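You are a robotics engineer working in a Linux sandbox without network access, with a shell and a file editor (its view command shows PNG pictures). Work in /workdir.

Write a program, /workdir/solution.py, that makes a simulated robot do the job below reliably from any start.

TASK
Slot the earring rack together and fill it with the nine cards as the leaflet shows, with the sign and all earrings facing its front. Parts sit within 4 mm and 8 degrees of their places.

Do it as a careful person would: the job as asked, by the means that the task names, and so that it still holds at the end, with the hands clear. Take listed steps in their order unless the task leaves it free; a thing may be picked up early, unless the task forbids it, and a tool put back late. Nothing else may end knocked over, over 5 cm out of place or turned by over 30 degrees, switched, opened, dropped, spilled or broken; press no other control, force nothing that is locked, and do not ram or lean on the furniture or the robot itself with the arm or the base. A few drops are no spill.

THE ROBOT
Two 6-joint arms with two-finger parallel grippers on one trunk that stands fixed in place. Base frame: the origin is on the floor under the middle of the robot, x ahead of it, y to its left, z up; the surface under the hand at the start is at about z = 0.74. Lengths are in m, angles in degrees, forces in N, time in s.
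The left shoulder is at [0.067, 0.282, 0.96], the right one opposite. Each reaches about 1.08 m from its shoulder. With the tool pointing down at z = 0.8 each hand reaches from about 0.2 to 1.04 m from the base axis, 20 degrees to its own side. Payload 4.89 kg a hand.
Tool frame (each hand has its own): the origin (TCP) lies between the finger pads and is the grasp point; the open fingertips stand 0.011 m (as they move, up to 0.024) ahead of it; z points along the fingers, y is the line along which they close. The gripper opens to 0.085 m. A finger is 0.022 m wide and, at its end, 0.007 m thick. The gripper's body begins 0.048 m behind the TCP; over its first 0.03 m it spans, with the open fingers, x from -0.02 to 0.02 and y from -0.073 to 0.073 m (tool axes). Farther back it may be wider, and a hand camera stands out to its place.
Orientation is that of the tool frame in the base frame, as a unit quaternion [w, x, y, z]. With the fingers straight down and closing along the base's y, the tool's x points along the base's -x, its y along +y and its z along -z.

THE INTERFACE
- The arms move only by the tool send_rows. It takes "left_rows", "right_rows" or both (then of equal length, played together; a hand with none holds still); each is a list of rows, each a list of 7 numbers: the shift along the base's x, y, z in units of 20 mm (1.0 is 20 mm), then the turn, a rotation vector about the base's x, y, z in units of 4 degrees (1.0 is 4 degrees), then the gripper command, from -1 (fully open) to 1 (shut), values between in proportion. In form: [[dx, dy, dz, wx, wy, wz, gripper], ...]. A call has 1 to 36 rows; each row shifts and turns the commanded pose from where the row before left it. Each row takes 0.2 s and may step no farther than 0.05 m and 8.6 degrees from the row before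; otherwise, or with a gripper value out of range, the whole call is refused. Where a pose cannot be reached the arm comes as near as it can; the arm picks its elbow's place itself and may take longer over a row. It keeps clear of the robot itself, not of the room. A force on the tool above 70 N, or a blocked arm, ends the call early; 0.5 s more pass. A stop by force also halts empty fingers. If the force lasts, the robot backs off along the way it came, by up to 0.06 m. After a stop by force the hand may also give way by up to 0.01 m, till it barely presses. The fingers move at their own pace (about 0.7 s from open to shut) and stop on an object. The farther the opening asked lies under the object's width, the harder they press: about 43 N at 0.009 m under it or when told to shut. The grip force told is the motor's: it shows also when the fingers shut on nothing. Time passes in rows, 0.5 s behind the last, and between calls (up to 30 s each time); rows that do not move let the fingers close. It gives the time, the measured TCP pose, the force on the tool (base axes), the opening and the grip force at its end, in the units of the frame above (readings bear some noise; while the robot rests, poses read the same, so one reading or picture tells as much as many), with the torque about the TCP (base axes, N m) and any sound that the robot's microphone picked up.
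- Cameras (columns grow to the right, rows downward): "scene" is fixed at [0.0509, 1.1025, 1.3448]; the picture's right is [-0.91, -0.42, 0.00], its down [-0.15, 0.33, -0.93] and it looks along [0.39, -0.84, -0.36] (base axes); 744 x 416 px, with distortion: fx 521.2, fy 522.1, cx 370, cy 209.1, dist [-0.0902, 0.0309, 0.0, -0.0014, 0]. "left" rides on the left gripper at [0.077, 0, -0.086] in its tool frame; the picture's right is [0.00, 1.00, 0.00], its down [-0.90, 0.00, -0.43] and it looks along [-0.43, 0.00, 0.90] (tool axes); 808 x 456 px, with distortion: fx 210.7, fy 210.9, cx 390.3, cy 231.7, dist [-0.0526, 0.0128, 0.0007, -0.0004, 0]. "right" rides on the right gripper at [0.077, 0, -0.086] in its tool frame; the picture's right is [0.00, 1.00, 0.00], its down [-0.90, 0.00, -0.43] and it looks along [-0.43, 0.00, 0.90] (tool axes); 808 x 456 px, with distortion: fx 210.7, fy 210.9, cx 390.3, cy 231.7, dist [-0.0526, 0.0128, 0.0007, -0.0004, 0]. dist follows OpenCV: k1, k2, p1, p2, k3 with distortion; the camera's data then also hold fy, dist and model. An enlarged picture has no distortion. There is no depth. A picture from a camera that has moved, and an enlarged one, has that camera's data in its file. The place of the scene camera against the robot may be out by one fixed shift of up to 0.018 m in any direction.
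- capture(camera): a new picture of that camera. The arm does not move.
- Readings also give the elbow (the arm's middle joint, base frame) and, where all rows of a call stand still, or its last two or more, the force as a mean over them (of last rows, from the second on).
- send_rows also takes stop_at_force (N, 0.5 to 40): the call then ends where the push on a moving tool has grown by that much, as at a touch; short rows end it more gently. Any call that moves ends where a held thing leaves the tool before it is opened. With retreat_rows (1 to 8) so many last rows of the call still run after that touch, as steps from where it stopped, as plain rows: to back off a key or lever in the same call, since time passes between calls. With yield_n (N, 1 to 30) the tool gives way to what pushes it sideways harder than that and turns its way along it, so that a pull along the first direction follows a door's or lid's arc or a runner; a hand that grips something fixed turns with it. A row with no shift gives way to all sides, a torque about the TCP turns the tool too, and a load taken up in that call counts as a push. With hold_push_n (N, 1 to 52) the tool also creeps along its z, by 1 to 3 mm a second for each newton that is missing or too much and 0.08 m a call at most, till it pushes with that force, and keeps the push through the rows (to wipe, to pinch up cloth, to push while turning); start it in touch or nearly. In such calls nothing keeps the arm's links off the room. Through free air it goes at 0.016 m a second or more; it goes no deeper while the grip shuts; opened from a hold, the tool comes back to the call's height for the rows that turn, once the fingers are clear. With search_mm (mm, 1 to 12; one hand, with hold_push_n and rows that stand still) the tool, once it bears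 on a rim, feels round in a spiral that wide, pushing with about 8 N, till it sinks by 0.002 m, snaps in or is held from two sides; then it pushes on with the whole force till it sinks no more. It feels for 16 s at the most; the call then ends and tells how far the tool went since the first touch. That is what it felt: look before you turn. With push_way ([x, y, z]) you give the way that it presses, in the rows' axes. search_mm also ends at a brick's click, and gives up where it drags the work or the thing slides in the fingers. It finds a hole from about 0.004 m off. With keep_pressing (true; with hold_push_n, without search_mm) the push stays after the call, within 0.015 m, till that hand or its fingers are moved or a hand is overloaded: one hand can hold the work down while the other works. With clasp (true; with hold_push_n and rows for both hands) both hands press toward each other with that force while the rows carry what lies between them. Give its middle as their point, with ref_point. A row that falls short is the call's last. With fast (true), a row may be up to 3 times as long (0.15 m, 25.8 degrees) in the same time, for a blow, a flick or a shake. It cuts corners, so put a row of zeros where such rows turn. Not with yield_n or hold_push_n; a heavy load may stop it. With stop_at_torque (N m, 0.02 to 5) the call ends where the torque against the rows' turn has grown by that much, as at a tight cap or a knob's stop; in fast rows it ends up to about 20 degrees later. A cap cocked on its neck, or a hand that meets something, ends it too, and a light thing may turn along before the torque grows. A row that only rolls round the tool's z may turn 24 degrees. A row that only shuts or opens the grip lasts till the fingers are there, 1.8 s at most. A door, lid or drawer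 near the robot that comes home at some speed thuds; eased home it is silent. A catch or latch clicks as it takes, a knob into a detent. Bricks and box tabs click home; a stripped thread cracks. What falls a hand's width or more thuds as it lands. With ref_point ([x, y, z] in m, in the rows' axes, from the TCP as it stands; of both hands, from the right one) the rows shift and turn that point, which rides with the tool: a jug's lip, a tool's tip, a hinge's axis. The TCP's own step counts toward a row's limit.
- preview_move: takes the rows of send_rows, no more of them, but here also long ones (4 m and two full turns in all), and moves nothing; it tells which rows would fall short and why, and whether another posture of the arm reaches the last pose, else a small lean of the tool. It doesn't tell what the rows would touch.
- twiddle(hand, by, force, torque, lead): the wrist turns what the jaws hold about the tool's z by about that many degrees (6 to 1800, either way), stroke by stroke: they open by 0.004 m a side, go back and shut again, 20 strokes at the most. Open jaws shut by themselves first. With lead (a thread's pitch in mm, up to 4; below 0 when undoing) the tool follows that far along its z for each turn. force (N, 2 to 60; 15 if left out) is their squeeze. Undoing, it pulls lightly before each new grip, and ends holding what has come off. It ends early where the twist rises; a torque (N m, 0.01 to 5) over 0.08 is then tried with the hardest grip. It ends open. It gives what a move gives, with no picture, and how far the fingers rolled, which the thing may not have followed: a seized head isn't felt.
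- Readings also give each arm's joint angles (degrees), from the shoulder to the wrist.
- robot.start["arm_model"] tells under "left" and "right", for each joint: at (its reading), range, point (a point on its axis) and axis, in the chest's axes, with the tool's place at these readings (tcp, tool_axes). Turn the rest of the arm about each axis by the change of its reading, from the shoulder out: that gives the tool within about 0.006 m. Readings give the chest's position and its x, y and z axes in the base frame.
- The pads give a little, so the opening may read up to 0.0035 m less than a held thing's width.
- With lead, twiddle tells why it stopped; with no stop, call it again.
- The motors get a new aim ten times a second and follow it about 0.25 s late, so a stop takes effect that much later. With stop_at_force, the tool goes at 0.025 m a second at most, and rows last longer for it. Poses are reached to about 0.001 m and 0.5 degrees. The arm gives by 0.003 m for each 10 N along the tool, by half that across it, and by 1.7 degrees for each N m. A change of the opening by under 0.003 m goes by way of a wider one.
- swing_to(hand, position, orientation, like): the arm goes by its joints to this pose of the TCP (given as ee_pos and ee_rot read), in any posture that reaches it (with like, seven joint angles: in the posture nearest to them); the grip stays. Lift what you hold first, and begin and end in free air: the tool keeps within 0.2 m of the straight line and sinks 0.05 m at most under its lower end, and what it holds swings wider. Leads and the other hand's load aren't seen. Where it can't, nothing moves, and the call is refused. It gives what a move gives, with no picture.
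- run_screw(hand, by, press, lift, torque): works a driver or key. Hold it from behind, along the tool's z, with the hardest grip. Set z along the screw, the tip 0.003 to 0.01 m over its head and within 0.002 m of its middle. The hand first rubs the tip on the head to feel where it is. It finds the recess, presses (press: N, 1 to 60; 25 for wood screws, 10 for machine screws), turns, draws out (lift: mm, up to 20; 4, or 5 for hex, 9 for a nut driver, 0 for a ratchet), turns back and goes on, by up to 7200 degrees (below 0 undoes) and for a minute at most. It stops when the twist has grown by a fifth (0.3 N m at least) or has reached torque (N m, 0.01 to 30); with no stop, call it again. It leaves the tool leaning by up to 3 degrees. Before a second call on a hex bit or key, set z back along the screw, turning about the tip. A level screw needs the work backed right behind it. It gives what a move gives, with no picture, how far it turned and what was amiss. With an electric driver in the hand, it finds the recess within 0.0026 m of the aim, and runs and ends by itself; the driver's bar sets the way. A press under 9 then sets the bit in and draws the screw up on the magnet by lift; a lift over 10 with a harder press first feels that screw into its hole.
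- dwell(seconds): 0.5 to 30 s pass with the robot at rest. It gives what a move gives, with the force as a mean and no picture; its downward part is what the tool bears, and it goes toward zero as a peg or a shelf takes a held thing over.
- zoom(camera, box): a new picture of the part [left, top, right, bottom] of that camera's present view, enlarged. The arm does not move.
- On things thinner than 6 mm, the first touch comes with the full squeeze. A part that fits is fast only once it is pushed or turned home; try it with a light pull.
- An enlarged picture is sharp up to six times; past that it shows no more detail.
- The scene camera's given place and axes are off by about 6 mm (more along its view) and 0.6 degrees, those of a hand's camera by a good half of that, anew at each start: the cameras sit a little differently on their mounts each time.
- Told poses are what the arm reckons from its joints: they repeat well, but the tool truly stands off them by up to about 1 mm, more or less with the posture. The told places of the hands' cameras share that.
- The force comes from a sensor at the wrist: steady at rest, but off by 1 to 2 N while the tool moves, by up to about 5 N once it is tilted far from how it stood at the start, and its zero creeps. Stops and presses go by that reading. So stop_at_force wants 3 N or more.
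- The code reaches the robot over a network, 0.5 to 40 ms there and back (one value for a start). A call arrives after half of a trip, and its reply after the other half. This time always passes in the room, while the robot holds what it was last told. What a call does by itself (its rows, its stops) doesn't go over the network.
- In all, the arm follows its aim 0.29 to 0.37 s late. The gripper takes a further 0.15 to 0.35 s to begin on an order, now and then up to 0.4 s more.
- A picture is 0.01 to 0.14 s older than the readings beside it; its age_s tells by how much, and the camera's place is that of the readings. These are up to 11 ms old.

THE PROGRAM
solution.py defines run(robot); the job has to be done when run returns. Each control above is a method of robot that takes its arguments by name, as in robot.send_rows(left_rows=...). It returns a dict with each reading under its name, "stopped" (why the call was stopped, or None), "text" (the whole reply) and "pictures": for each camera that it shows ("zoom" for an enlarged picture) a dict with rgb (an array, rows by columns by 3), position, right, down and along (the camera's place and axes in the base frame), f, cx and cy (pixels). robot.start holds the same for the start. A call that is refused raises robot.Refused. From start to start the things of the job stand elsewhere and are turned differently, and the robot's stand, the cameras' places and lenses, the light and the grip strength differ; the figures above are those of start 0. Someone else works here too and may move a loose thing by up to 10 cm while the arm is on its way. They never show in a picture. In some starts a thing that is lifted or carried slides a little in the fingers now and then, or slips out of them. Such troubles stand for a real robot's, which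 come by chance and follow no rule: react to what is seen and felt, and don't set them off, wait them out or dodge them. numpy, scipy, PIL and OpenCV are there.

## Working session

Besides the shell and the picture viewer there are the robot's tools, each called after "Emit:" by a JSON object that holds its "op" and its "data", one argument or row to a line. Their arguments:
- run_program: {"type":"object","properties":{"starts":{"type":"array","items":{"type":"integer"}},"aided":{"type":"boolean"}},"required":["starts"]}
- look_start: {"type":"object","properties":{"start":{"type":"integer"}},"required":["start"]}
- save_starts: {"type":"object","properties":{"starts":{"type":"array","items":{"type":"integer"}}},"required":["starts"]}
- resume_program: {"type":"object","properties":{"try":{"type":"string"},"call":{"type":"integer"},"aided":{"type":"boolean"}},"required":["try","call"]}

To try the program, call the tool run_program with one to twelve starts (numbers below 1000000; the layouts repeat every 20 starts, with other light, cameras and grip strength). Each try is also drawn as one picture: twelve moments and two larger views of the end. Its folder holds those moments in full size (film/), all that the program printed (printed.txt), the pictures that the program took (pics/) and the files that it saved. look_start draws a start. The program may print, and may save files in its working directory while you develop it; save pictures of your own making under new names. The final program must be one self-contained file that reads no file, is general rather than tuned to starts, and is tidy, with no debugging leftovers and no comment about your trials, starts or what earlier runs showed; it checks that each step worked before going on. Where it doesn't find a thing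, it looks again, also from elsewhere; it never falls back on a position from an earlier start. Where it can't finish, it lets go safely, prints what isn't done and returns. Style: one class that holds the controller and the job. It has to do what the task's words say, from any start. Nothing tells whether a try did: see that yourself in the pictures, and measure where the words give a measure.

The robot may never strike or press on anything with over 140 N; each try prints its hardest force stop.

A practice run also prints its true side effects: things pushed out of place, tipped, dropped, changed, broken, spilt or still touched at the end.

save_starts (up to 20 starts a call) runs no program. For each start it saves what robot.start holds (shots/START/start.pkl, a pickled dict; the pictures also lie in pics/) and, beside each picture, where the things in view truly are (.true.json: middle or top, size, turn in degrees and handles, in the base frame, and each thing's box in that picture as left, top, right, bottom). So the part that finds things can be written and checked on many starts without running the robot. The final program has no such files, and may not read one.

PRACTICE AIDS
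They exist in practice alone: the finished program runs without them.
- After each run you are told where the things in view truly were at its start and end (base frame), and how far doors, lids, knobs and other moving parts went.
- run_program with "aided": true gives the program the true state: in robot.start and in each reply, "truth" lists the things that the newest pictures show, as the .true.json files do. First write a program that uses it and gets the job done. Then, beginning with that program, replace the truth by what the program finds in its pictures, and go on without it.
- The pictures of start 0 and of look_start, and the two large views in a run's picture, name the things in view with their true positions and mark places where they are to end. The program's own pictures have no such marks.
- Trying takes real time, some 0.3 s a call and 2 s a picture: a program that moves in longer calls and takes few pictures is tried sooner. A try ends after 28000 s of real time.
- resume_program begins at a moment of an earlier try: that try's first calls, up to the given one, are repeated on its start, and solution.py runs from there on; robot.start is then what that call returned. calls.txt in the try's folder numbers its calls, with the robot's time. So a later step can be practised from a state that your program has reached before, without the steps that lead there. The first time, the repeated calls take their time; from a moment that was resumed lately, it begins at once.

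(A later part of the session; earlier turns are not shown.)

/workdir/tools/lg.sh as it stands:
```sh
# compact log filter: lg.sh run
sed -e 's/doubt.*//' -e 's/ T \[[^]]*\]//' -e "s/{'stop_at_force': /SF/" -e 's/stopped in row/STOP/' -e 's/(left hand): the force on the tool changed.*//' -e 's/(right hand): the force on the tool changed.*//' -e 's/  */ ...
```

Emit:
{"op": "run_program", "data": {
  "starts": [0,1,2,3,5,7,8,11,12,13,14,17],
  "aided": true
}}

```text
start 0: the program ran to its end; ended at 1411 s after 517 calls; force stops 0; side effects: none; picture: runs/015_start0/film.png
truly, at the start (base frame, m): rack base middle [0.669, -0.023, 0.749], turned -114.0 degrees; stepped side panel middle [0.8, 0.275, 0.846], turned -100.0 degrees; stepped side panel middle [0.791, 0.221, 0.846], turned -100.0 degrees; slotted rail middle [0.442, -0.158, 0.751], turned 54.0 degrees; black earring card middle [0.562, 0.263, 0.779], turned -93.0 degrees; black earring card middle [0.598, 0.189, 0.779], turned -93.0 degrees; black earring card middle [0.646, 0.331, 0.779], turned -93.0 degrees; slotted rail middle [0.608, -0.337, 0.751], turned -70.0 degrees; white earring card middle [0.566, 0.335, 0.779], turned -93.0 degrees; white earring card middle [0.602, 0.261, 0.779], turned -93.0 degrees; white earring card middle [0.638, 0.187, 0.779], turned -93.0 degrees; slotted rail middle [0.719, -0.344, 0.751], turned -92.0 degrees; brown earring card middle [0.558, 0.191, 0.779], turned -93.0 degrees; brown earring card middle [0.606, 0.333, 0.779], turned -93.0 degrees; brown earring card middle [0.642, 0.259, 0.779], turned -93.0 degrees; green sign middle [0.808, -0.374, 0.769], turned -87.0 degrees
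truly, at the end (base frame, m): rack base middle [0.669, -0.023, 0.749], turned -113.0 degrees; stepped side panel middle [0.703, 0.055, 0.846], turned -114.0 degrees; stepped side panel middle [0.635, -0.101, 0.846], turned -114.0 degrees; slotted rail middle [0.662, -0.02, 0.812], turned -113.0 degrees; black earring card middle [0.621, -0.002, 0.815], turned -113.0 degrees; black earring card middle [0.598, 0.188, 0.779], turned -93.0 degrees; black earring card middle [0.596, -0.061, 0.815], turned -113.0 degrees; slotted rail middle [0.698, -0.036, 0.842], turned 66.0 degrees; white earring card middle [0.633, -0.077, 0.845], turned -113.0 degrees; white earring card middle [0.683, 0.039, 0.845], turned -113.0 degrees; white earring card middle [0.658, -0.019, 0.845], turned -113.0 degrees; slotted rail middle [0.625, -0.004, 0.782], turned 67.0 degrees; brown earring card middle [0.695, -0.034, 0.875], turned -114.0 degrees; brown earring card middle [0.72, 0.024, 0.875], turned -114.0 degrees; brown earring card middle [0.67, -0.093, 0.875], turned -114.0 degrees; green sign middle [0.724, -0.047, 0.941], turned -114.0 degrees
GAVE UP black card no hand gets at the black card call 307
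The rack is put together and holds all nine cards.
t 1410.8 pics 191 real 1928

start 1: the program ran to its end; ended at 7001 s after 1966 calls; force stops 0; side effects: none; picture: runs/015_start1/film.png
truly, at the start (base frame, m): rack base middle [0.606, -0.118, 0.749], turned 179.0 degrees; stepped side panel middle [0.951, 0.159, 0.846], turned -125.0 degrees; stepped side panel middle [0.919, 0.115, 0.846], turned -125.0 degrees; slotted rail middle [0.55, -0.426, 0.751], turned -77.0 degrees; black earring card middle [0.644, 0.143, 0.779], turned -108.0 degrees; black earring card middle [0.659, 0.062, 0.779], turned -108.0 degrees; black earring card middle [0.742, 0.186, 0.779], turned -108.0 degrees; slotted rail middle [0.649, -0.39, 0.751], turned -90.0 degrees; white earring card middle [0.667, 0.211, 0.779], turned -108.0 degrees; white earring card middle [0.682, 0.131, 0.779], turned -108.0 degrees; white earring card middle [0.697, 0.05, 0.779], turned -108.0 degrees; slotted rail middle [0.727, -0.44, 0.751], turned -90.0 degrees; brown earring card middle [0.621, 0.075, 0.779], turned -108.0 degrees; brown earring card middle [0.705, 0.199, 0.779], turned -108.0 degrees; brown earring card middle [0.72, 0.118, 0.779], turned -108.0 degrees; green sign middle [0.803, -0.347, 0.769], turned -90.0 degrees
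truly, at the end (base frame, m): rack base middle [0.606, -0.119, 0.749], turned 179.0 degrees; stepped side panel middle [0.521, -0.117, 0.846], turned 179.0 degrees; stepped side panel middle [0.691, -0.12, 0.846], turned 179.0 degrees; slotted rail middle [0.607, -0.071, 0.782], turned 179.0 degrees; black earring card middle [0.543, -0.065, 0.815], turned 179.0 degrees; black earring card middle [0.671, -0.068, 0.815], turned 179.0 degrees; black earring card middle [0.607, -0.067, 0.815], turned 179.0 degrees; slotted rail middle [0.606, -0.151, 0.842], turned 179.0 degrees; white earring card middle [0.618, 0.192, 0.748], turned -108.0 degrees; white earring card middle [0.711, 0.014, 0.756], turned -52.0 degrees; white earring card middle [0.606, -0.107, 0.845], turned 179.0 degrees; slotted rail middle [0.606, -0.111, 0.812], turned 179.0 degrees; brown earring card middle [0.606, -0.148, 0.875], turned 179.0 degrees; brown earring card middle [0.543, -0.146, 0.875], turned 179.0 degrees; brown earring card middle [0.701, -0.007, 0.756], turned -127.0 degrees; green sign middle [0.605, -0.179, 0.941], turned 179.0 degrees
GAVE UP white card no hand gets at the white card call 295
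GAVE UP white card no white card could be brought into its place call 1498
GAVE UP brown card the left hand was held up: it fell short call 1916
The rack is put together and holds all nine cards.
t 7000.8 pics 698 real 8400

start 2: the program ran to its end; ended at 4244 s after 1258 calls; force stops 15, the hardest at 76 N; side effects: none; picture: runs/015_start2/film.png
truly, at the start (base frame, m): rack base middle [0.607, -0.076, 0.749], turned 93.0 degrees; stepped side panel middle [0.847, 0.22, 0.846], turned -109.0 degrees; stepped side panel middle [0.829, 0.169, 0.846], turned -109.0 degrees; slotted rail middle [0.475, -0.304, 0.751], turned -13.0 degrees; black earring card middle [0.511, 0.189, 0.779], turned -91.0 degrees; black earring card middle [0.55, 0.117, 0.779], turned -91.0 degrees; black earring card middle [0.592, 0.26, 0.779], turned -91.0 degrees; slotted rail middle [0.63, -0.399, 0.751], turned -85.0 degrees; white earring card middle [0.512, 0.261, 0.779], turned -91.0 degrees; white earring card middle [0.551, 0.189, 0.779], turned -91.0 degrees; white earring card middle [0.59, 0.116, 0.779], turned -91.0 degrees; slotted rail middle [0.689, -0.48, 0.751], turned -91.0 degrees; brown earring card middle [0.51, 0.117, 0.779], turned -91.0 degrees; brown earring card middle [0.552, 0.261, 0.779], turned -91.0 degrees; brown earring card middle [0.591, 0.188, 0.779], turned -91.0 degrees; green sign middle [0.814, -0.414, 0.769], turned -89.0 degrees
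truly, at the end (base frame, m): rack base middle [0.607, -0.076, 0.749], turned 93.0 degrees; stepped side panel middle [0.604, 0.009, 0.846], turned 93.0 degrees; stepped side panel middle [0.611, -0.161, 0.846], turned 93.0 degrees; slotted rail middle [0.655, -0.075, 0.782], turned -87.0 degrees; black earring card middle [0.659, -0.074, 0.815], turned 93.0 degrees; black earring card middle [0.656, -0.011, 0.815], turned 93.0 degrees; black earring card middle [0.662, -0.139, 0.815], turned 93.0 degrees; slotted rail middle [0.575, -0.078, 0.842], turned -88.0 degrees; white earring card middle [0.616, -0.012, 0.845], turned 93.0 degrees; white earring card middle [0.605, 0.05, 0.751], turned 5.0 degrees; white earring card middle [0.687, 0.115, 0.743], turned -90.0 degrees; slotted rail middle [0.615, -0.076, 0.812], turned -87.0 degrees; brown earring card middle [0.49, 0.017, 0.748], turned -58.0 degrees; brown earring card middle [0.576, -0.015, 0.875], turned 93.0 degrees; brown earring card middle [0.522, 0.059, 0.743], turned 90.0 degrees; green sign middle [0.547, -0.079, 0.941], turned 93.0 degrees
GAVE UP white card no white card could be brought into its place call 840
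GAVE UP white card no hand gets at the white card call 964
GAVE UP white card no hand gets at the white card call 1005
GAVE UP brown card the right hand was held up: stopped in row 23 (right hand): the force on the tool passed its limit at 71 N (the readings are from after the stop); the commanded pose is now the measured one call 1149
GAVE UP brown card no hand gets at the brown card call 1203
The rack is put together and holds all nine cards.
t 4243.5 pics 416 real 5417

start 3: the program ran to its end; ended at 2879 s after 917 calls; force stops 0; side effects: none; picture: runs/015_start3/film.png
truly, at the start (base frame, m): rack base middle [0.649, -0.04, 0.749], turned 102.0 degrees; stepped side panel middle [0.745, 0.233, 0.846], turned -87.0 degrees; stepped side panel middle [0.748, 0.179, 0.846], turned -87.0 degrees; slotted rail middle [0.345, -0.136, 0.751], turned -64.0 degrees; black earring card middle [0.397, 0.128, 0.779], turned -72.0 degrees; black earring card middle [0.457, 0.072, 0.779], turned -72.0 degrees; black earring card middle [0.45, 0.221, 0.779], turned -72.0 degrees; slotted rail middle [0.516, -0.36, 0.751], turned -95.0 degrees; white earring card middle [0.374, 0.196, 0.779], turned -72.0 degrees; white earring card middle [0.435, 0.14, 0.779], turned -72.0 degrees; white earring card middle [0.495, 0.085, 0.779], turned -72.0 degrees; slotted rail middle [0.605, -0.3, 0.751], turned -101.0 degrees; brown earring card middle [0.419, 0.059, 0.779], turned -72.0 degrees; brown earring card middle [0.412, 0.209, 0.779], turned -72.0 degrees; brown earring card middle [0.473, 0.153, 0.779], turned -72.0 degrees; green sign middle [0.699, -0.375, 0.769], turned -79.0 degrees
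truly, at the end (base frame, m): rack base middle [0.65, -0.043, 0.749], turned 102.0 degrees; stepped side panel middle [0.633, 0.04, 0.846], turned 102.0 degrees; stepped side panel middle [0.667, -0.126, 0.846], turned 102.0 degrees; slotted rail middle [0.619, -0.05, 0.842], turned -78.0 degrees; black earring card middle [0.701, -0.033, 0.815], turned 102.0 degrees; black earring card middle [0.688, 0.03, 0.815], turned 102.0 degrees; black earring card middle [0.714, -0.095, 0.815], turned 102.0 degrees; slotted rail middle [0.697, -0.033, 0.782], turned -78.0 degrees; white earring card middle [0.675, -0.103, 0.845], turned 102.0 degrees; white earring card middle [0.649, 0.022, 0.845], turned 102.0 degrees; white earring card middle [0.662, -0.041, 0.845], turned 102.0 degrees; slotted rail middle [0.658, -0.042, 0.812], turned -78.0 degrees; brown earring card middle [0.61, 0.014, 0.875], turned 102.0 degrees; brown earring card middle [0.623, -0.049, 0.875], turned 102.0 degrees; brown earring card middle [0.526, 0.148, 0.748], turned -101.0 degrees; green sign middle [0.591, -0.056, 0.941], turned 102.0 degrees
GAVE UP brown card no brown card could be brought into its place call 857
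The rack is put together and holds all nine cards.
t 2879.1 pics 309 real 3559

start 5: the program ran to its end; ended at 858 s after 361 calls; force stops 0; side effects: none; picture: runs/015_start5/film.png
truly, at the start (base frame, m): rack base middle [0.483, 0.022, 0.749], turned -39.0 degrees; stepped side panel middle [0.847, 0.195, 0.846], turned -113.0 degrees; stepped side panel middle [0.826, 0.145, 0.846], turned -113.0 degrees; slotted rail middle [0.435, -0.278, 0.751], turned -73.0 degrees; black earring card middle [0.491, 0.287, 0.779], turned -71.0 degrees; black earring card middle [0.552, 0.232, 0.779], turned -71.0 degrees; black earring card middle [0.543, 0.382, 0.779], turned -71.0 degrees; slotted rail middle [0.551, -0.277, 0.751], turned -106.0 degrees; white earring card middle [0.468, 0.355, 0.779], turned -71.0 degrees; white earring card middle [0.529, 0.3, 0.779], turned -71.0 degrees; white earring card middle [0.59, 0.245, 0.779], turned -71.0 degrees; slotted rail middle [0.622, -0.272, 0.751], turned -90.0 degrees; brown earring card middle [0.515, 0.219, 0.779], turned -71.0 degrees; brown earring card middle [0.506, 0.369, 0.779], turned -71.0 degrees; brown earring card middle [0.567, 0.314, 0.779], turned -71.0 degrees; green sign middle [0.698, -0.214, 0.769], turned -81.0 degrees
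truly, at the end (base frame, m): rack base middle [0.483, 0.022, 0.749], turned -39.0 degrees; stepped side panel middle [0.417, 0.076, 0.846], turned -39.0 degrees; stepped side panel middle [0.549, -0.031, 0.846], turned -39.0 degrees; slotted rail middle [0.478, 0.016, 0.812], turned 141.0 degrees; black earring card middle [0.45, -0.018, 0.815], turned -39.0 degrees; black earring card middle [0.401, 0.023, 0.815], turned -39.0 degrees; black earring card middle [0.5, -0.058, 0.815], turned -39.0 degrees; slotted rail middle [0.503, 0.047, 0.842], turned 141.0 degrees; white earring card middle [0.525, -0.027, 0.845], turned -39.0 degrees; white earring card middle [0.425, 0.054, 0.845], turned -39.0 degrees; white earring card middle [0.476, 0.013, 0.845], turned -39.0 degrees; slotted rail middle [0.453, -0.015, 0.782], turned 141.0 degrees; brown earring card middle [0.502, 0.045, 0.875], turned -39.0 degrees; brown earring card middle [0.551, 0.004, 0.875], turned -39.0 degrees; brown earring card middle [0.452, 0.085, 0.875], turned -39.0 degrees; green sign middle [0.521, 0.069, 0.941], turned -39.0 degrees
The rack is put together and holds all nine cards.
t 857.9 pics 126 real 1264

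start 7: the program ran to its end; ended at 1187 s after 434 calls; force stops 0; side effects: none; picture: runs/015_start7/film.png
truly, at the start (base frame, m): rack base middle [0.731, -0.059, 0.749], turned 10.0 degrees; stepped side panel middle [0.969, 0.136, 0.846], turned -53.0 degrees; stepped side panel middle [1.002, 0.093, 0.846], turned -53.0 degrees; slotted rail middle [0.649, -0.461, 0.751], turned 84.0 degrees; black earring card middle [0.596, 0.227, 0.779], turned -117.0 degrees; black earring card middle [0.599, 0.144, 0.779], turned -117.0 degrees; black earring card middle [0.7, 0.254, 0.779], turned -117.0 degrees; slotted rail middle [0.787, -0.314, 0.751], turned -86.0 degrees; white earring card middle [0.629, 0.291, 0.779], turned -117.0 degrees; white earring card middle [0.632, 0.209, 0.779], turned -117.0 degrees; white earring card middle [0.634, 0.126, 0.779], turned -117.0 degrees; slotted rail middle [0.509, -0.265, 0.751], turned 83.0 degrees; brown earring card middle [0.563, 0.163, 0.779], turned -117.0 degrees; brown earring card middle [0.664, 0.273, 0.779], turned -117.0 degrees; brown earring card middle [0.667, 0.19, 0.779], turned -117.0 degrees; green sign middle [0.86, -0.409, 0.769], turned -88.0 degrees
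truly, at the end (base frame, m): rack base middle [0.731, -0.059, 0.749], turned 10.0 degrees; stepped side panel middle [0.815, -0.044, 0.846], turned 10.0 degrees; stepped side panel middle [0.647, -0.073, 0.846], turned 10.0 degrees; slotted rail middle [0.739, -0.106, 0.782], turned 10.0 degrees; black earring card middle [0.676, -0.12, 0.815], turned 10.0 degrees; black earring card middle [0.74, -0.11, 0.815], turned 10.0 degrees; black earring card middle [0.803, -0.098, 0.815], turned 10.0 degrees; slotted rail middle [0.726, -0.027, 0.842], turned -170.0 degrees; white earring card middle [0.795, -0.059, 0.845], turned 10.0 degrees; white earring card middle [0.67, -0.082, 0.845], turned 10.0 degrees; white earring card middle [0.732, -0.07, 0.845], turned 10.0 degrees; slotted rail middle [0.732, -0.066, 0.812], turned 10.0 degrees; brown earring card middle [0.726, -0.03, 0.875], turned 10.0 degrees; brown earring card middle [0.663, -0.041, 0.875], turned 10.0 degrees; brown earring card middle [0.789, -0.019, 0.875], turned 10.0 degrees; green sign middle [0.721, 0.001, 0.941], turned 10.0 degrees
The rack is put together and holds all nine cards.
t 1187.3 pics 138 real 1582

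start 8: the program did not end by itself; ended at 607 s after 226 calls; force stops 0; side effects: none; picture: runs/015_start8/film.png
truly, at the start (base frame, m): rack base middle [0.662, -0.071, 0.749], turned 102.0 degrees; stepped side panel middle [0.908, 0.114, 0.846], turned -56.0 degrees; stepped side panel middle [0.937, 0.069, 0.846], turned -56.0 degrees; slotted rail middle [0.615, -0.352, 0.751], turned -70.0 degrees; black earring card middle [0.592, 0.233, 0.779], turned -114.0 degrees; black earring card middle [0.6, 0.151, 0.779], turned -114.0 degrees; black earring card middle [0.695, 0.266, 0.779], turned -114.0 degrees; slotted rail middle [0.47, -0.258, 0.751], turned 67.0 degrees; white earring card middle [0.621, 0.299, 0.779], turned -114.0 degrees; white earring card middle [0.629, 0.217, 0.779], turned -114.0 degrees; white earring card middle [0.636, 0.135, 0.779], turned -114.0 degrees; slotted rail middle [0.718, -0.367, 0.751], turned -84.0 degrees; brown earring card middle [0.563, 0.167, 0.779], turned -114.0 degrees; brown earring card middle [0.658, 0.282, 0.779], turned -114.0 degrees; brown earring card middle [0.665, 0.2, 0.779], turned -114.0 degrees; green sign middle [0.798, -0.404, 0.769], turned -84.0 degrees
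truly, at the end (base frame, m): rack base middle [0.662, -0.071, 0.749], turned 102.0 degrees; stepped side panel middle [0.644, 0.012, 0.846], turned 102.0 degrees; stepped side panel middle [0.68, -0.154, 0.846], turned 102.0 degrees; slotted rail middle [0.67, -0.069, 0.812], turned -78.0 degrees; black earring card middle [0.607, 0.067, 0.753], turned 53.0 degrees; black earring card middle [0.698, 0.002, 0.815], turned 103.0 degrees; black earring card middle [0.695, 0.266, 0.779], turned -114.0 degrees; slotted rail middle [0.709, -0.061, 0.782], turned 102.0 degrees; white earring card middle [0.621, 0.299, 0.779], turned -114.0 degrees; white earring card middle [0.629, 0.217, 0.779], turned -114.0 degrees; white earring card middle [0.636, 0.135, 0.779], turned -114.0 degrees; slotted rail middle [0.631, -0.078, 0.842], turned -78.0 degrees; brown earring card middle [0.563, 0.167, 0.779], turned -114.0 degrees; brown earring card middle [0.658, 0.282, 0.779], turned -114.0 degrees; brown earring card middle [0.666, 0.2, 0.779], turned -114.0 degrees; green sign middle [0.798, -0.404, 0.769], turned -84.0 degrees

start 11: the program ran to its end; ended at 747 s after 393 calls; force stops 0; side effects: none; picture: runs/015_start11/film.png
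truly, at the start (base frame, m): rack base middle [0.567, -0.029, 0.749], turned 23.0 degrees; stepped side panel middle [0.735, 0.307, 0.846], turned -87.0 degrees; stepped side panel middle [0.738, 0.253, 0.846], turned -87.0 degrees; slotted rail middle [0.367, -0.328, 0.751], turned -51.0 degrees; black earring card middle [0.383, 0.229, 0.779], turned -87.0 degrees; black earring card middle [0.426, 0.159, 0.779], turned -87.0 degrees; black earring card middle [0.459, 0.305, 0.779], turned -87.0 degrees; slotted rail middle [0.509, -0.316, 0.751], turned -73.0 degrees; white earring card middle [0.379, 0.301, 0.779], turned -87.0 degrees; white earring card middle [0.423, 0.231, 0.779], turned -87.0 degrees; white earring card middle [0.466, 0.161, 0.779], turned -87.0 degrees; slotted rail middle [0.594, -0.285, 0.751], turned -83.0 degrees; brown earring card middle [0.386, 0.157, 0.779], turned -87.0 degrees; brown earring card middle [0.419, 0.303, 0.779], turned -87.0 degrees; brown earring card middle [0.463, 0.233, 0.779], turned -87.0 degrees; green sign middle [0.698, -0.335, 0.769], turned -80.0 degrees
truly, at the end (base frame, m): rack base middle [0.568, -0.029, 0.749], turned 23.0 degrees; stepped side panel middle [0.646, 0.004, 0.846], turned 23.0 degrees; stepped side panel middle [0.489, -0.062, 0.846], turned 23.0 degrees; slotted rail middle [0.586, -0.073, 0.782], turned -157.0 degrees; black earring card middle [0.383, 0.229, 0.779], turned -87.0 degrees; black earring card middle [0.426, 0.159, 0.779], turned -87.0 degrees; black earring card middle [0.459, 0.305, 0.779], turned -87.0 degrees; slotted rail middle [0.57, -0.036, 0.812], turned -157.0 degrees; white earring card middle [0.379, 0.301, 0.779], turned -87.0 degrees; white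 earring card middle [0.423, 0.231, 0.779], turned -87.0 degrees; white earring card middle [0.466, 0.161, 0.779], turned -87.0 degrees; slotted rail middle [0.391, -0.194, 0.751], turned 13.0 degrees; brown earring card middle [0.386, 0.157, 0.779], turned -87.0 degrees; brown earring card middle [0.419, 0.303, 0.779], turned -87.0 degrees; brown earring card middle [0.463, 0.233, 0.779], turned -87.0 degrees; green sign middle [0.698, -0.335, 0.769], turned -80.0 degrees
GAVE UP rail the rail was not made out in the fingers call 391
Not finished: the rail was not made out in the fingers. Not in place: rail, black card, white card, brown card, sign.
The right hand is not clear: the rail slipped out of the fingers.
t 747.0 pics 165 real 1257

start 12: the program ran to its end; ended at 864 s after 338 calls; force stops 0; side effects: none; picture: runs/015_start12/film.png
truly, at the start (base frame, m): rack base middle [0.723, -0.046, 0.749], turned 14.0 degrees; stepped side panel middle [0.843, 0.212, 0.846], turned -113.0 degrees; stepped side panel middle [0.822, 0.162, 0.846], turned -113.0 degrees; slotted rail middle [0.473, -0.398, 0.751], turned -45.0 degrees; black earring card middle [0.566, 0.219, 0.779], turned -91.0 degrees; black earring card middle [0.604, 0.146, 0.779], turned -91.0 degrees; black earring card middle [0.647, 0.289, 0.779], turned -91.0 degrees; slotted rail middle [0.652, -0.337, 0.751], turned -90.0 degrees; white earring card middle [0.567, 0.291, 0.779], turned -91.0 degrees; white earring card middle [0.606, 0.218, 0.779], turned -91.0 degrees; white earring card middle [0.644, 0.145, 0.779], turned -91.0 degrees; slotted rail middle [0.493, -0.142, 0.751], turned -71.0 degrees; brown earring card middle [0.564, 0.147,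 0.779], turned -91.0 degrees; brown earring card middle [0.607, 0.29, 0.779], turned -91.0 degrees; brown earring card middle [0.646, 0.217, 0.779], turned -91.0 degrees; green sign middle [0.808, -0.402, 0.769], turned -104.0 degrees
truly, at the end (base frame, m): rack base middle [0.724, -0.047, 0.749], turned 14.0 degrees; stepped side panel middle [0.641, -0.067, 0.846], turned 14.0 degrees; stepped side panel middle [0.806, -0.026, 0.846], turned 14.0 degrees; slotted rail middle [0.735, -0.093, 0.782], turned 14.0 degrees; black earring card middle [0.674, -0.112, 0.815], turned 14.0 degrees; black earring card middle [0.736, -0.097, 0.815], turned 14.0 degrees; black earring card middle [0.798, -0.081, 0.815], turned 14.0 degrees; slotted rail middle [0.716, -0.015, 0.842], turned -166.0 degrees; white earring card middle [0.665, -0.088, 0.818], turned 14.0 degrees; white earring card middle [0.789, -0.041, 0.845], turned 13.0 degrees; white earring card middle [0.726, -0.058, 0.845], turned 14.0 degrees; slotted rail middle [0.726, -0.054, 0.812], turned -166.0 degrees; brown earring card middle [0.717, -0.018, 0.875], turned 14.0 degrees; brown earring card middle [0.654, -0.034, 0.875], turned 14.0 degrees; brown earring card middle [0.779, -0.003, 0.875], turned 14.0 degrees; green sign middle [0.709, 0.012, 0.941], turned 14.0 degrees
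GAVE UP white card no hand gets at the white card call 255
The rack is put together and holds all nine cards.
t 863.7 pics 106 real 1326

start 13: the program ran to its end; ended at 6323 s after 1885 calls; force stops 0; side effects: none; picture: runs/015_start13/film.png
truly, at the start (base frame, m): rack base middle [0.684, -0.013, 0.749], turned -14.0 degrees; stepped side panel middle [0.89, 0.222, 0.846], turned -118.0 degrees; stepped side panel middle [0.865, 0.174, 0.846], turned -118.0 degrees; slotted rail middle [0.475, -0.246, 0.751], turned -113.0 degrees; black earring card middle [0.623, 0.288, 0.779], turned -117.0 degrees; black earring card middle [0.625, 0.206, 0.779], turned -117.0 degrees; black earring card middle [0.727, 0.316, 0.779], turned -117.0 degrees; slotted rail middle [0.592, -0.285, 0.751], turned -89.0 degrees; white earring card middle [0.655, 0.352, 0.779], turned -117.0 degrees; white earring card middle [0.658, 0.27, 0.779], turned -117.0 degrees; white earring card middle [0.661, 0.188, 0.779], turned -117.0 degrees; slotted rail middle [0.701, -0.287, 0.751], turned -102.0 degrees; brown earring card middle [0.59, 0.224, 0.779], turned -117.0 degrees; brown earring card middle [0.691, 0.334, 0.779], turned -117.0 degrees; brown earring card middle [0.694, 0.252, 0.779], turned -117.0 degrees; green sign middle [0.805, -0.322, 0.769], turned -89.0 degrees
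truly, at the end (base frame, m): rack base middle [0.6, -0.078, 0.749], turned -16.0 degrees; stepped side panel middle [0.519, -0.055, 0.846], turned -16.0 degrees; stepped side panel middle [0.682, -0.102, 0.846], turned -16.0 degrees; slotted rail middle [0.609, -0.048, 0.842], turned 164.0 degrees; black earring card middle [0.587, -0.129, 0.815], turned -16.0 degrees; black earring card middle [0.525, -0.111, 0.815], turned -16.0 degrees; black earring card middle [0.672, 0.073, 0.743], turned -90.0 degrees; slotted rail middle [0.598, -0.086, 0.812], turned 164.0 degrees; white earring card middle [0.68, 0.148, 0.75], turned -106.0 degrees; white earring card middle [0.536, -0.072, 0.845], turned -16.0 degrees; white earring card middle [0.596, -0.089, 0.845], turned -16.0 degrees; slotted rail middle [0.587, -0.125, 0.782], turned 164.0 degrees; brown earring card middle [0.546, -0.033, 0.875], turned -16.0 degrees; brown earring card middle [0.664, 0.121, 0.753], turned -91.0 degrees; brown earring card middle [0.608, -0.051, 0.875], turned -16.0 degrees; green sign middle [0.617, -0.021, 0.941], turned -16.0 degrees
GAVE UP black card the left hand was held up: it fell short call 1146
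GAVE UP white card no white card could be brought into its place call 1768
GAVE UP brown card no hand gets at the brown card call 1855
The rack is put together and holds all nine cards.
t 6322.9 pics 650 real 7522

start 14: the program ran to its end; ended at 7839 s after 2348 calls; force stops 0; side effects: none; picture: runs/015_start14/film.png
truly, at the start (base frame, m): rack base middle [0.533, -0.066, 0.749], turned 156.0 degrees; stepped side panel middle [0.998, 0.217, 0.846], turned -111.0 degrees; stepped side panel middle [0.978, 0.166, 0.846], turned -111.0 degrees; slotted rail middle [0.773, -0.338, 0.751], turned -92.0 degrees; black earring card middle [0.736, 0.218, 0.779], turned -109.0 degrees; black earring card middle [0.751, 0.137, 0.779], turned -109.0 degrees; black earring card middle [0.835, 0.261, 0.779], turned -109.0 degrees; slotted rail middle [0.716, -0.365, 0.751], turned -85.0 degrees; white earring card middle [0.759, 0.287, 0.779], turned -109.0 degrees; white earring card middle [0.774, 0.206, 0.779], turned -109.0 degrees; white earring card middle [0.789, 0.125, 0.779], turned -109.0 degrees; slotted rail middle [0.598, -0.332, 0.751], turned 77.0 degrees; brown earring card middle [0.713, 0.15, 0.779], turned -109.0 degrees; brown earring card middle [0.797, 0.274, 0.779], turned -109.0 degrees; brown earring card middle [0.812, 0.193, 0.779], turned -109.0 degrees; green sign middle [0.867, -0.24, 0.769], turned -88.0 degrees
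truly, at the end (base frame, m): rack base middle [0.533, -0.066, 0.749], turned 156.0 degrees; stepped side panel middle [0.61, -0.102, 0.846], turned 156.0 degrees; stepped side panel middle [0.455, -0.031, 0.846], turned 156.0 degrees; slotted rail middle [0.52, -0.096, 0.842], turned -24.0 degrees; black earring card middle [0.554, -0.02, 0.815], turned 155.0 degrees; black earring card middle [0.496, 0.007, 0.815], turned 155.0 degrees; black earring card middle [0.612, -0.045, 0.815], turned 155.0 degrees; slotted rail middle [0.536, -0.059, 0.812], turned -25.0 degrees; white earring card middle [0.601, 0.104, 0.743], turned -90.0 degrees; white earring card middle [0.701, 0.212, 0.749], turned -109.0 degrees; white earring card middle [0.513, -0.026, 0.779], turned -108.0 degrees; slotted rail middle [0.552, -0.023, 0.782], turned 155.0 degrees; brown earring card middle [0.463, -0.065, 0.875], turned 156.0 degrees; brown earring card middle [0.689, 0.04, 0.743], turned 89.0 degrees; brown earring card middle [0.579, -0.118, 0.875], turned 156.0 degrees; green sign middle [0.508, -0.121, 0.941], turned 155.0 degrees
GAVE UP white card the white card was not found again call 345
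GAVE UP white card no white card could be brought into its place call 1296
GAVE UP white card no white card could be brought into its place call 1876
GAVE UP brown card no brown card could be brought into its place call 2315
The rack is put together and holds all nine cards.
t 7838.6 pics 807 real 9217

start 17: the program ran to its end; ended at 7183 s after 2110 calls; force stops 0; side effects: none; picture: runs/015_start17/film.png
truly, at the start (base frame, m): rack base middle [0.639, -0.022, 0.749], turned 176.0 degrees; stepped side panel middle [0.815, 0.18, 0.846], turned -89.0 degrees; stepped side panel middle [0.816, 0.126, 0.846], turned -89.0 degrees; slotted rail middle [0.519, -0.296, 0.751], turned -88.0 degrees; black earring card middle [0.563, 0.238, 0.779], turned -79.0 degrees; black earring card middle [0.615, 0.175, 0.779], turned -79.0 degrees; black earring card middle [0.628, 0.324, 0.779], turned -79.0 degrees; slotted rail middle [0.585, -0.297, 0.751], turned 85.0 degrees; white earring card middle [0.55, 0.309, 0.779], turned -79.0 degrees; white earring card middle [0.602, 0.246, 0.779], turned -79.0 degrees; white earring card middle [0.655, 0.182, 0.779], turned -79.0 degrees; slotted rail middle [0.666, -0.309, 0.751], turned -105.0 degrees; brown earring card middle [0.576, 0.168, 0.779], turned -79.0 degrees; brown earring card middle [0.589, 0.316, 0.779], turned -79.0 degrees; brown earring card middle [0.641, 0.253, 0.779], turned -79.0 degrees; green sign middle [0.758, -0.309, 0.769], turned -89.0 degrees
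truly, at the end (base frame, m): rack base middle [0.639, -0.022, 0.749], turned 176.0 degrees; stepped side panel middle [0.554, -0.017, 0.846], turned 176.0 degrees; stepped side panel middle [0.724, -0.028, 0.846], turned 176.0 degrees; slotted rail middle [0.642, 0.025, 0.782], turned 176.0 degrees; black earring card middle [0.642, 0.029, 0.815], turned 176.0 degrees; black earring card middle [0.706, 0.025, 0.815], turned 176.0 degrees; black earring card middle [0.578, 0.033, 0.815], turned 176.0 degrees; slotted rail middle [0.64, -0.015, 0.812], turned -4.0 degrees; white earring card middle [0.576, -0.007, 0.845], turned 176.0 degrees; white earring card middle [0.354, 0.067, 0.746], turned -55.0 degrees; white earring card middle [0.664, 0.103, 0.743], turned -90.0 degrees; slotted rail middle [0.637, -0.055, 0.842], turned 176.0 degrees; brown earring card middle [0.638, -0.051, 0.875], turned 176.0 degrees; brown earring card middle [0.547, 0.272, 0.764], turned -80.0 degrees; brown earring card middle [0.387, 0.071, 0.746], turned -89.0 degrees; green sign middle [0.635, -0.082, 0.941], turned 176.0 degrees
GAVE UP white card no hand gets at the white card call 238
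GAVE UP white card no white card could be brought into its place call 1186
GAVE UP brown card the brown card could not be taken by its raised edge call 1488
GAVE UP brown card no brown card could be brought into its place call 2068
The rack is put together and holds all nine cards.
t 7183.0 pics 769 real 8520
```

```bash
cd /workdir && cat > tools/ev.sh <<'E'
# ev.sh RUN : the events of a run
sh /workdir/tools/lg.sh $1 | awk '/FORCED|SETBACK|GAVE UP/{on=1} on&&/FORCED|SETBACK|GAVE UP|LOCATE|NUDGE|TIP_UP|TIPPED|EXAMINE|HANDOVER|PICK|SEATED|TRUTH|Error/{print} /SEATED/{on=0}' | cut -c1-${2:-150}
E
for s in 0 5 7 8 12; do echo == $s; sh tools/ev.sh 015_start$s 135 | head -48; done
```

```text
== 0
[108 t267] SETBACK the rail slipped out of the fingers
[118 t290] LOCATE rail [441.81 -157.88 751.5 ] y [-0.81 0.59 0. ] z [0. 0. 1.] True False
[118 t290] PICK rail [441.81 -157.88 740. ] right tip [0. 0. 7.] z [0. 0. -1.] w 22 world z [-0. -0. -1.]
[131 t333] SEATED rail [0. -8. 55.]
[159 t399] SETBACK the black card slipped out of the fingers
[190 t500] SETBACK the black card was not found again
[220 t608] SETBACK the black card was not found again
[250 t718] SETBACK the black card was not found again
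[280 t829] LOCATE black card [795.49 223.42 776.27] y [0.17 0.89 -0.41] z [-0.98 0.19 0. ] False False
[280 t829] PICK black card [826.92 217.43 776.24] left tip [-3. 0. 57.] z [-1. 0. -0.] w 1.4 world z [-0.08 -0.41 -0.91]
[286 t856] SETBACK the black card could not be taken
[296 t880] SETBACK the left hand was held up: it fell short
[307 t905] LOCATE black card [840.87 238.44 757.81] y [0.02 0.08 1. ] z [-0.98 0.19 0. ] False False
[307 t905] SETBACK no hand gets at the black card
[307 t905] SETBACK no hand gets at the black card
[307 t905] SETBACK no hand gets at the black card
[307 t905] SETBACK no hand gets at the black card
[307 t905] SETBACK no hand gets at the black card
[307 t905] GAVE UP black card no hand gets at the black card
[307 t905] PICK black card [565.54 263.95 746.92] left tip [0. 0. 50.] z [0. 0. -1.] w 1.4 world z [0.04 -0.01 -1. ]
[320 t950] SEATED black card [0. -48. 37.]
[418 t1129] FORCED DROP brown card [647.89 242.62 1040.08]
[419 t1134] TRUTH brown earring card [679. 257. 755.] -93.0 112
[421 t1137] SETBACK the brown card slipped out of the fingers
[434 t1181] LOCATE brown card [677.85 257.26 753.03] y [-0.35 0.02 -0.94] z [0.93 -0.05 -0.35] False False
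[434 t1181] PICK brown card [647.97 258.97 764.37] left tip [0. 0.05 26. ] z [0. 1. 0.] w 32 world z [-0.35 0.02 -0.94]
[443 t1220] EXAMINE brown card 0.84 [0.36 0.28 -0.47 0.03 0.37 -0.12]
[447 t1234] HANDOVER right 0.95 [-0.58 0.56 -0.02 -0.04 0.01 0.27] grasp [-12.17 0. 73.64 179.32 -0. 15.69] tools [[0.16 -0.83 -0.53]
[459 t1262] SEATED brown card [64. 32. 97.]
== 5
[88 t206] SETBACK the rail was not where it had been
[88 t206] PICK rail [649.29 -329.84 740.14] right tip [0. 0. 7.] z [0. 0. -1.] w 22 world z [0. -0. -1.]
[102 t244] SEATED rail [0. -48. 25.]
[209 t474] SETBACK the white card slipped out of the fingers
[219 t498] LOCATE white card [530.59 301.99 778.72] y [0.94 0.33 0.03] z [-0.03 -0.01 1. ] True True
[219 t498] PICK white card [531.63 302.4 746.74] left tip [8. 0. 50.] z [0. 0. -1.] w 1.4 world z [0.03 0.01 -1. ]
[231 t537] SEATED white card [-64. -8. 67.]
[240 t556] SETBACK the white card slipped out of the fingers
[250 t580] LOCATE white card [470.28 356.14 778.79] y [0.94 0.33 0.01] z [-0.01 -0. 1. ] True True
[250 t580] PICK white card [470.47 356.16 746.79] left tip [-8. 0. 50.] z [0. 0. -1.] w 1.4 world z [0.01 0. -1. ]
[262 t621] SEATED white card [64. -8. 67.]
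[289 t666] SETBACK the brown card slipped out of the fingers
[299 t691] LOCATE brown card [569.29 314.66 778.69] y [0.94 0.33 0.02] z [-0.02 -0. 1. ] True True
[299 t691] PICK brown card [569.77 314.74 746.7 ] left tip [8. 0. 50.] z [0. 0. -1.] w 1.4 world z [0.02 0. -1. ]
[311 t732] SEATED brown card [-64. 32. 97.]
== 7
[134 t303] FORCED DROP black card [601.45 142.44 903.77]
[137 t308] SETBACK the black card slipped out of the fingers
[147 t339] LOCATE black card [600.96 143.5 778.57] y [0.89 -0.45 0.05] z [-0.04 0.02 1. ] True True
[147 t339] PICK black card [602.28 142.86 746.61] left tip [0. 0. 50.] z [0. 0. -1.] w 1.4 world z [0.04 -0.02 -1. ]
[162 t386] SEATED black card [0. -48. 37.]
[183 t431] SETBACK the black card does not seem to sit in its place
[194 t461] LOCATE black card [675.26 -118.68 816.32] y [-0.19 0.98 0. ] z [-0. -0. 1.] True False
[194 t461] SEATED black card [-64. -48. 37.]
[219 t538] FORCED DROP white card [681.41 34.82 953.38]
[220 t544] TRUTH white earring card [640. 40. 743.] -69.0 90
[222 t547] SETBACK the white card slipped out of the fingers
[233 t576] LOCATE white card [639.71 39.83 745.1 ] y [0. 0. 1.] z [-0.93 -0.36 0. ] False False
[233 t576] NUDGE left [639.71 39.83 749.8 ] [499.71 39.83 749.8 ] -21.160077362755246 False -90 20
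[238 t612] TRUTH white earring card [594. 39. 743.] -73.0 90
[249 t639] LOCATE white card [593.91 38.61 745.1 ] y [0. 0. 1.] z [-0.96 -0.29 0. ] False False
[249 t639] NUDGE left [593.91 38.61 749.8 ] [458.68 2.38 749.8 ] -16.874352662717328 False -45 0
[253 t670] TRUTH white earring card [468. 4. 743.] -91.0 91
[264 t696] LOCATE white card [467.07 3.68 745.1 ] y [0. 0. 1.] z [-1. 0.02 0. ] False False
[264 t696] TIP_UP left -1.0 [499.06 3.06 745.1 ]
[270 t728] TRUTH white earring card [467. 7. 752.] -91.0 90
[272 t728] TIPPED 0.8295454545454546 [0.8 -0.67 0.35 0.12 -0.06 2.46]
[282 t753] EXAMINE white card 0.97 [-1.09 0.03 -0.71 0.05 0.27 -0.13]
[288 t779] HANDOVER left 0.92 [-0.2 -0.22 0.1 -0.01 -0. 0.3 ] grasp [0. -0. 74. -180. 0. 0.] tools [[0.29 0.69 -0.66]
[301 t820] SEATED white card [0. -8. 67.]
[309 t835] FORCED DROP white card [676.64 -76.27 1049.59]
[311 t845] TRUTH white earring card [670. -81. 845.] 10.0 2
[313 t848] SETBACK the white card slipped out of the fingers
[336 t929] LOCATE white card [669.06 -80.24 845.73] y [-0.21 0.98 0.05] z [0.01 -0.05 1. ] True False
[336 t929] SEATED white card [-64. -8. 67.]
== 8
[159 t381] FORCED DROP black card [677.24 20.31 956.76]
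[160 t387] TRUTH black earring card [620. 67. 753.] 54.0 101
[162 t391] SETBACK the black card slipped out of the fingers
[174 t424] LOCATE black card [620.76 67.86 751.26] y [0.06 -0.25 -0.97] z [-0.81 0.55 -0.2 ] False False
[174 t424] NUDGE left [620.76 67.86 755.96] [480.76 67.86 755.96] 36.12832021977608 False -90 0
[179 t457] TRUTH black earring card [610. 67. 753.] 54.0 101
[200 t515] LOCATE black card [610.44 67.29 750.57] y [0.06 -0.26 -0.96] z [-0.81 0.56 -0.2 ] False False
[200 t515] NUDGE left [610.44 67.29 755.27] [470.44 67.29 755.27] 36.66080733423759 False -90 0
== 12
[229 t539] FORCED DROP white card [666.19 -58.66 1049.72]
[230 t547] TRUTH white earring card [665. -88. 818.] 14.0 145
[232 t550] SETBACK the white card slipped out of the fingers
[255 t631] LOCATE white card [664.14 -90.94 820.96] y [0.19 -0.78 0.6 ] z [0.11 -0.59 -0.8 ] False False
[255 t631] SETBACK no hand gets at the white card
[255 t631] SETBACK no hand gets at the white card
[255 t631] SETBACK no hand gets at the white card
[255 t631] SETBACK no hand gets at the white card
[255 t631] SETBACK no hand gets at the white card
[255 t631] GAVE UP white card no hand gets at the white card
[255 t631] PICK brown card [566.43 146.32 747.62] left tip [0. 0. 50.] z [0. 0. -1.] w 1.4 world z [0.03 -0. -1. ]
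[270 t700] SEATED brown card [0. 32. 97.]
```

```bash
cd /workdir && cat > tools/drops.py <<'E'
import sys,re,glob
for run in sys.argv[1:]:
  for d in sorted(glob.glob(f'/workdir/runs/{run}*'),key=lambda d:int(d.split('start')[1])):
    on=False
    for l in open(d+'/log.txt'):
        m=re.match(r'\[(\d+) t(\d+) r(\d+)\] *(.*)',l)
        if not m: continue
        c,t,r,x=m.groups(); x=re.sub(r' +',' ',x).replace('[ ','[')
        if not on and (x.startswith('FORCED') or x.startswith('SETBACK')):
            on=True; seq=[]; head=f'{d.split("_")[1][5:]}@{c} '+('F' if x.startswith('FORCED') else 'n'); t0=int(t); first=None; loc=None
        if not on: continue
        if x.startswith('TRUTH') and first is None: first=re.sub(r'earring |TRUTH ','',x).replace('.','')
        if x.startswith('LOCATE') and loc is None: loc=re.sub(r'\.\d+','',x[x.index('['):x.index(']')+1])+x[x.index(' y '):x.index(' z ')]
        for k,v in (('LOCATE','l'),('NUDGE','N'),('TIP_UP','T'),('PICK','P'),('EXAMINE','E'),('HANDOVER','H'),('SETBACK','!')):
            if x.startswith(k): seq.append('S' if k=='NUDGE' and ' True ' in x else v)
        if x.startswith('SEATED') or x.startswith('GAVE UP'):
            on=False; print(head,first,'|',loc,'|',''.join(seq)[:44],'OK' if x.startswith('SEATED') else 'FAIL',int(t)-t0)
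    if on: print(head,first,'|',loc,'|',''.join(seq)[:44],'OPEN')
E
python3 tools/drops.py 015; tail -5 runs/015_start8/log.txt | cut -c1-200; cat runs/015_start8/printed.txt | tail -5; tail -3 runs/015_start8/calls.txt
```

```text
0@108 n None | [441 -157 751 ] y [-0.81 0.59 0. ] | !lP OK 66
0@159 n None | [795 223 776] y [0.17 0.89 -0.41] | !!!!lP!!l!!!!! FAIL 506
0@418 F brown card [679 257 755] -930 112 | [677 257 753] y [-0.35 0.02 -0.94] | !lPEH OK 133
1@154 F black card [570 -24 756] 1790 66 | [569 -26 753 ] y [-0.02 -0.4 -0.92] | !lPEH OK 128
1@223 F white card [661 46 761] -1180 90 | [661 44 764] y [-0. -0.02 1. ] | !lNlNlSlSl!!!!! FAIL 262
1@300 F white card [663 84 761] -980 90 | [663 82 764] y [-0.01 -0.01 1. ] | !lNlNlNlNlSlNlNlNlNlNlNlTEH OK 821
1@545 F white card [621 192 748] -1100 108 | [619 191 750] y [-0.29 0.1 0.95] | !lNlNlNlNlNlNlNlNlNlNlNlNlNlNlNlNlNlNlNlNlNl FAIL 3432
1@1520 F brown card [700 -7 756] -1210 69 | [700 -10 759] y [0.17 -0.42 0.89] | !lSlSlSlSlSlSlSlSlSlSlSlSlSlSlSlSlSlSlSlSlSl FAIL 1690
1@1923 n None | None | ! OK 20
2@179 F black card [649 96 752] -1380 90 | [647 93 749] y [-0.29 -0.26 -0.92] | !lNlNlPEH OK 266
2@268 F white card [561 103 761] -810 90 | [561 102 763] y [0. 0.01 1. ] | !lNlSlNlNlNlNlNlNlNlNlNlNlNlNlNlNlNlNlNlNlNl FAIL 1952
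2@846 F white card [604 51 751] 60 68 | [603 51 753 ] y [-0.02 0.38 0.92] | !lNlNlNlNlNlNlNl!!!!! FAIL 454
2@969 F white card [615 -12 845] 930 3 | [820 200 755] y [-0.02 0.03 1. ] | !l!!!!! FAIL 132
2@1011 F brown card [495 19 748] -610 104 | [494 17 750 ] y [-0.27 -0.02 0.96] | !lNlNlNlNlNlN!N!N!N!N!N!N!N!N!N!N!N!N!N!N! FAIL 563
2@1155 F brown card [542 71 760] 440 88 | [591 187 778] y [1. 0.04 -0. ] | !lP!lNl!!!!! FAIL 160
2@1208 n None | None | !P OK 40
3@259 F brown card [477 123 761] -1160 90 | [477 123 763] y [0. 0.01 1. ] | !lNlSlSlSlSlSlNlNlNlNlNlNlNlNlNlNlNlNlNlNlNl FAIL 2105
5@88 n None | None | !P OK 38
5@209 n None | [530 301 778] y [0.94 0.33 0.03] | !lP OK 63
5@240 n None | [470 356 778] y [0.94 0.33 0.01] | !lP OK 65
5@289 n None | [569 314 778] y [0.94 0.33 0.02] | !lP OK 66
7@134 F None | [600 143 778] y [0.89 -0.45 0.05] | !lP OK 83
7@183 n None | [675 -118 816] y [-0.19 0.98 0. ] | !l OK 30
7@219 F white card [640 40 743] -690 90 | [639 39 745 ] y [0. 0. 1.] | !lNlNlTEH OK 282
7@309 F white card [670 -81 845] 100 2 | [669 -80 845] y [-0.21 0.98 0.05] | !l OK 94
8@159 F black card [620 67 753] 540 101 | [620 67 751] y [0.06 -0.25 -0.97] | !lNlN OPEN
11@136 n None | [556 -286 751. ] y [-0. -0. -1.] | !lPEH!EH!E!E!E!E!E! FAIL 405
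12@229 F white card [665 -88 818] 140 145 | [664 -90 820] y [0.19 -0.78 0.6 ] | !l!!!!! FAIL 92
13@136 F black card [602 160 750] -1580 79 | [602 159 751] y [-0.15 -0.28 0.95] | !lNlNlNlNlNlNlNlNlNlNlNlNlNlNlNlNlNlNlNlNlNl OK 2303
13@820 F black card [706 195 751] -970 72 | [708. 194 753] y [0.29 -0.16 0.94] | !lNlNlNlNlNlNlNlNlNlNlNlNlNlNlNlNlNlNlN!!!!! FAIL 1160
13@1155 n None | None | ! OK 13
13@1188 F white card [624 157 757] -810 95 | [625 155 759] y [-0.03 -0.44 0.9 ] | !lSlSlSlNlNlNlNlNlNlNlNlNlNlNlNlNlNlNlNlNlNl FAIL 2050
13@1773 F brown card [559 202 755] -1160 90 | [559 199 756] y [-0.33 -0.66 0.67] | !lPEH OK 121
13@1839 F white card [680 148 751] -1060 72 | [665 119 754] y [-0.02 -0.64 0.77] | !l!!!!! FAIL 47
14@191 F white card [514 -26 779] -1080 90 | None | !!!!!! FAIL 558
14@351 F white card [727 205 761] -1110 90 | [727 203 762] y [-0.01 0.01 1. ] | !lNlNlNlNlNlNlNlNlNlNlNlNlNlNlNlNlNlNlNlNlNl FAIL 3433
14@1301 F white card [621 175 743] -1480 90 | [621 173 745 ] y [-0. 0. 1.] | !lNlNlNlNlNlNlNlNlNlNlNlNlNlNlNlNlNlNlNlNlNl FAIL 2017
14@1902 F brown card [579 -118 875] 1560 3 | [578 -121 875] y [-0.41 -0.91 0.05] | !l OK 46
14@2161 n brown card [732 68 743] 310 90 | [732 69 748] y [-0.19 -0.2 0.96] | !lNlNlNlNlNlNlNlNlNlN FAIL 518
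17@159 F black card [643 30 815] 1760 3 | [642 26 813] y [-0.06 -1. 0.05] | !l OK 33
17@177 F black card [607 213 790] -1210 5 | [608 211 787] y [0.86 -0.51 0.09] | !lP OK 67
17@210 F white card [623 109 748] -1320 79 | [623 108 749] y [0.04 -0.25 0.97] | !lNl!!!!! FAIL 90
17@243 F white card [569 218 761] -940 90 | [612 108 749] y [0.03 -0.26 0.97] | !lNlNlNlNlNlNlNlNlNlNlNlNlNlNlNlNlNlNlNlNlNl FAIL 3407
17@1221 F brown card [605 230 761] -870 90 | [604 229 763] y [-0. 0.01 1. ] | !lNlSlNlNlNlNlNlNlNlNlNlT!lT!lT!lT!lT! FAIL 848
17@1494 F brown card [547 272 764] -800 141 | [605 106 749] y [0.04 -0.25 0.97] | !lNlNlNlNlNlNlNlNlNlNlNlNlNlNlNlNlNlNlNlNlNl FAIL 2091
[216 t571 r910] HUNT black card [(0.08, 0.35, array([564.,  45., 783.])), (0.07, 0.08, array([563.,  47., 798.])), (0.07, 0.26, array([560.,  48., 787.])), (0.06, 0.12, array([561.,  51., 798.]))]
[226 t607 r943]   fit refit v [72, 73, 74] m0.87 moved [ 0.11  0.05  0.2  -0.01 -0.04 -0.06] doubt [0.06 0.09 0.07 0.04 0.03 0.03]
[226 t607 r943]   fit refit v [72, 73, 74] m0.78 moved [-0.14 -0.44 -0.04 -0.   -0.   -0.38] doubt [0.46 0.43 0.54 0.1  0.1  0.37]
[226 t607 r944]   fit refit v [72, 73, 74] m0.96 moved [ 0.1   1.57 -0.07 -0.   -0.   -0.28] doubt [1.05 1.2  0.62 0.1  0.1  0.37]
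[226 t607 r946]   fit refit v [72, 73, 74] m0.92 moved [ 0.28  0.04 -0.33 -0.   -0.01  0.04] doubt [0.08 0.07 0.13 0.07 0.07 0.05]
224 602.9 s zoom
225 607.1 s send_rows
226 607.1 s zoom
```

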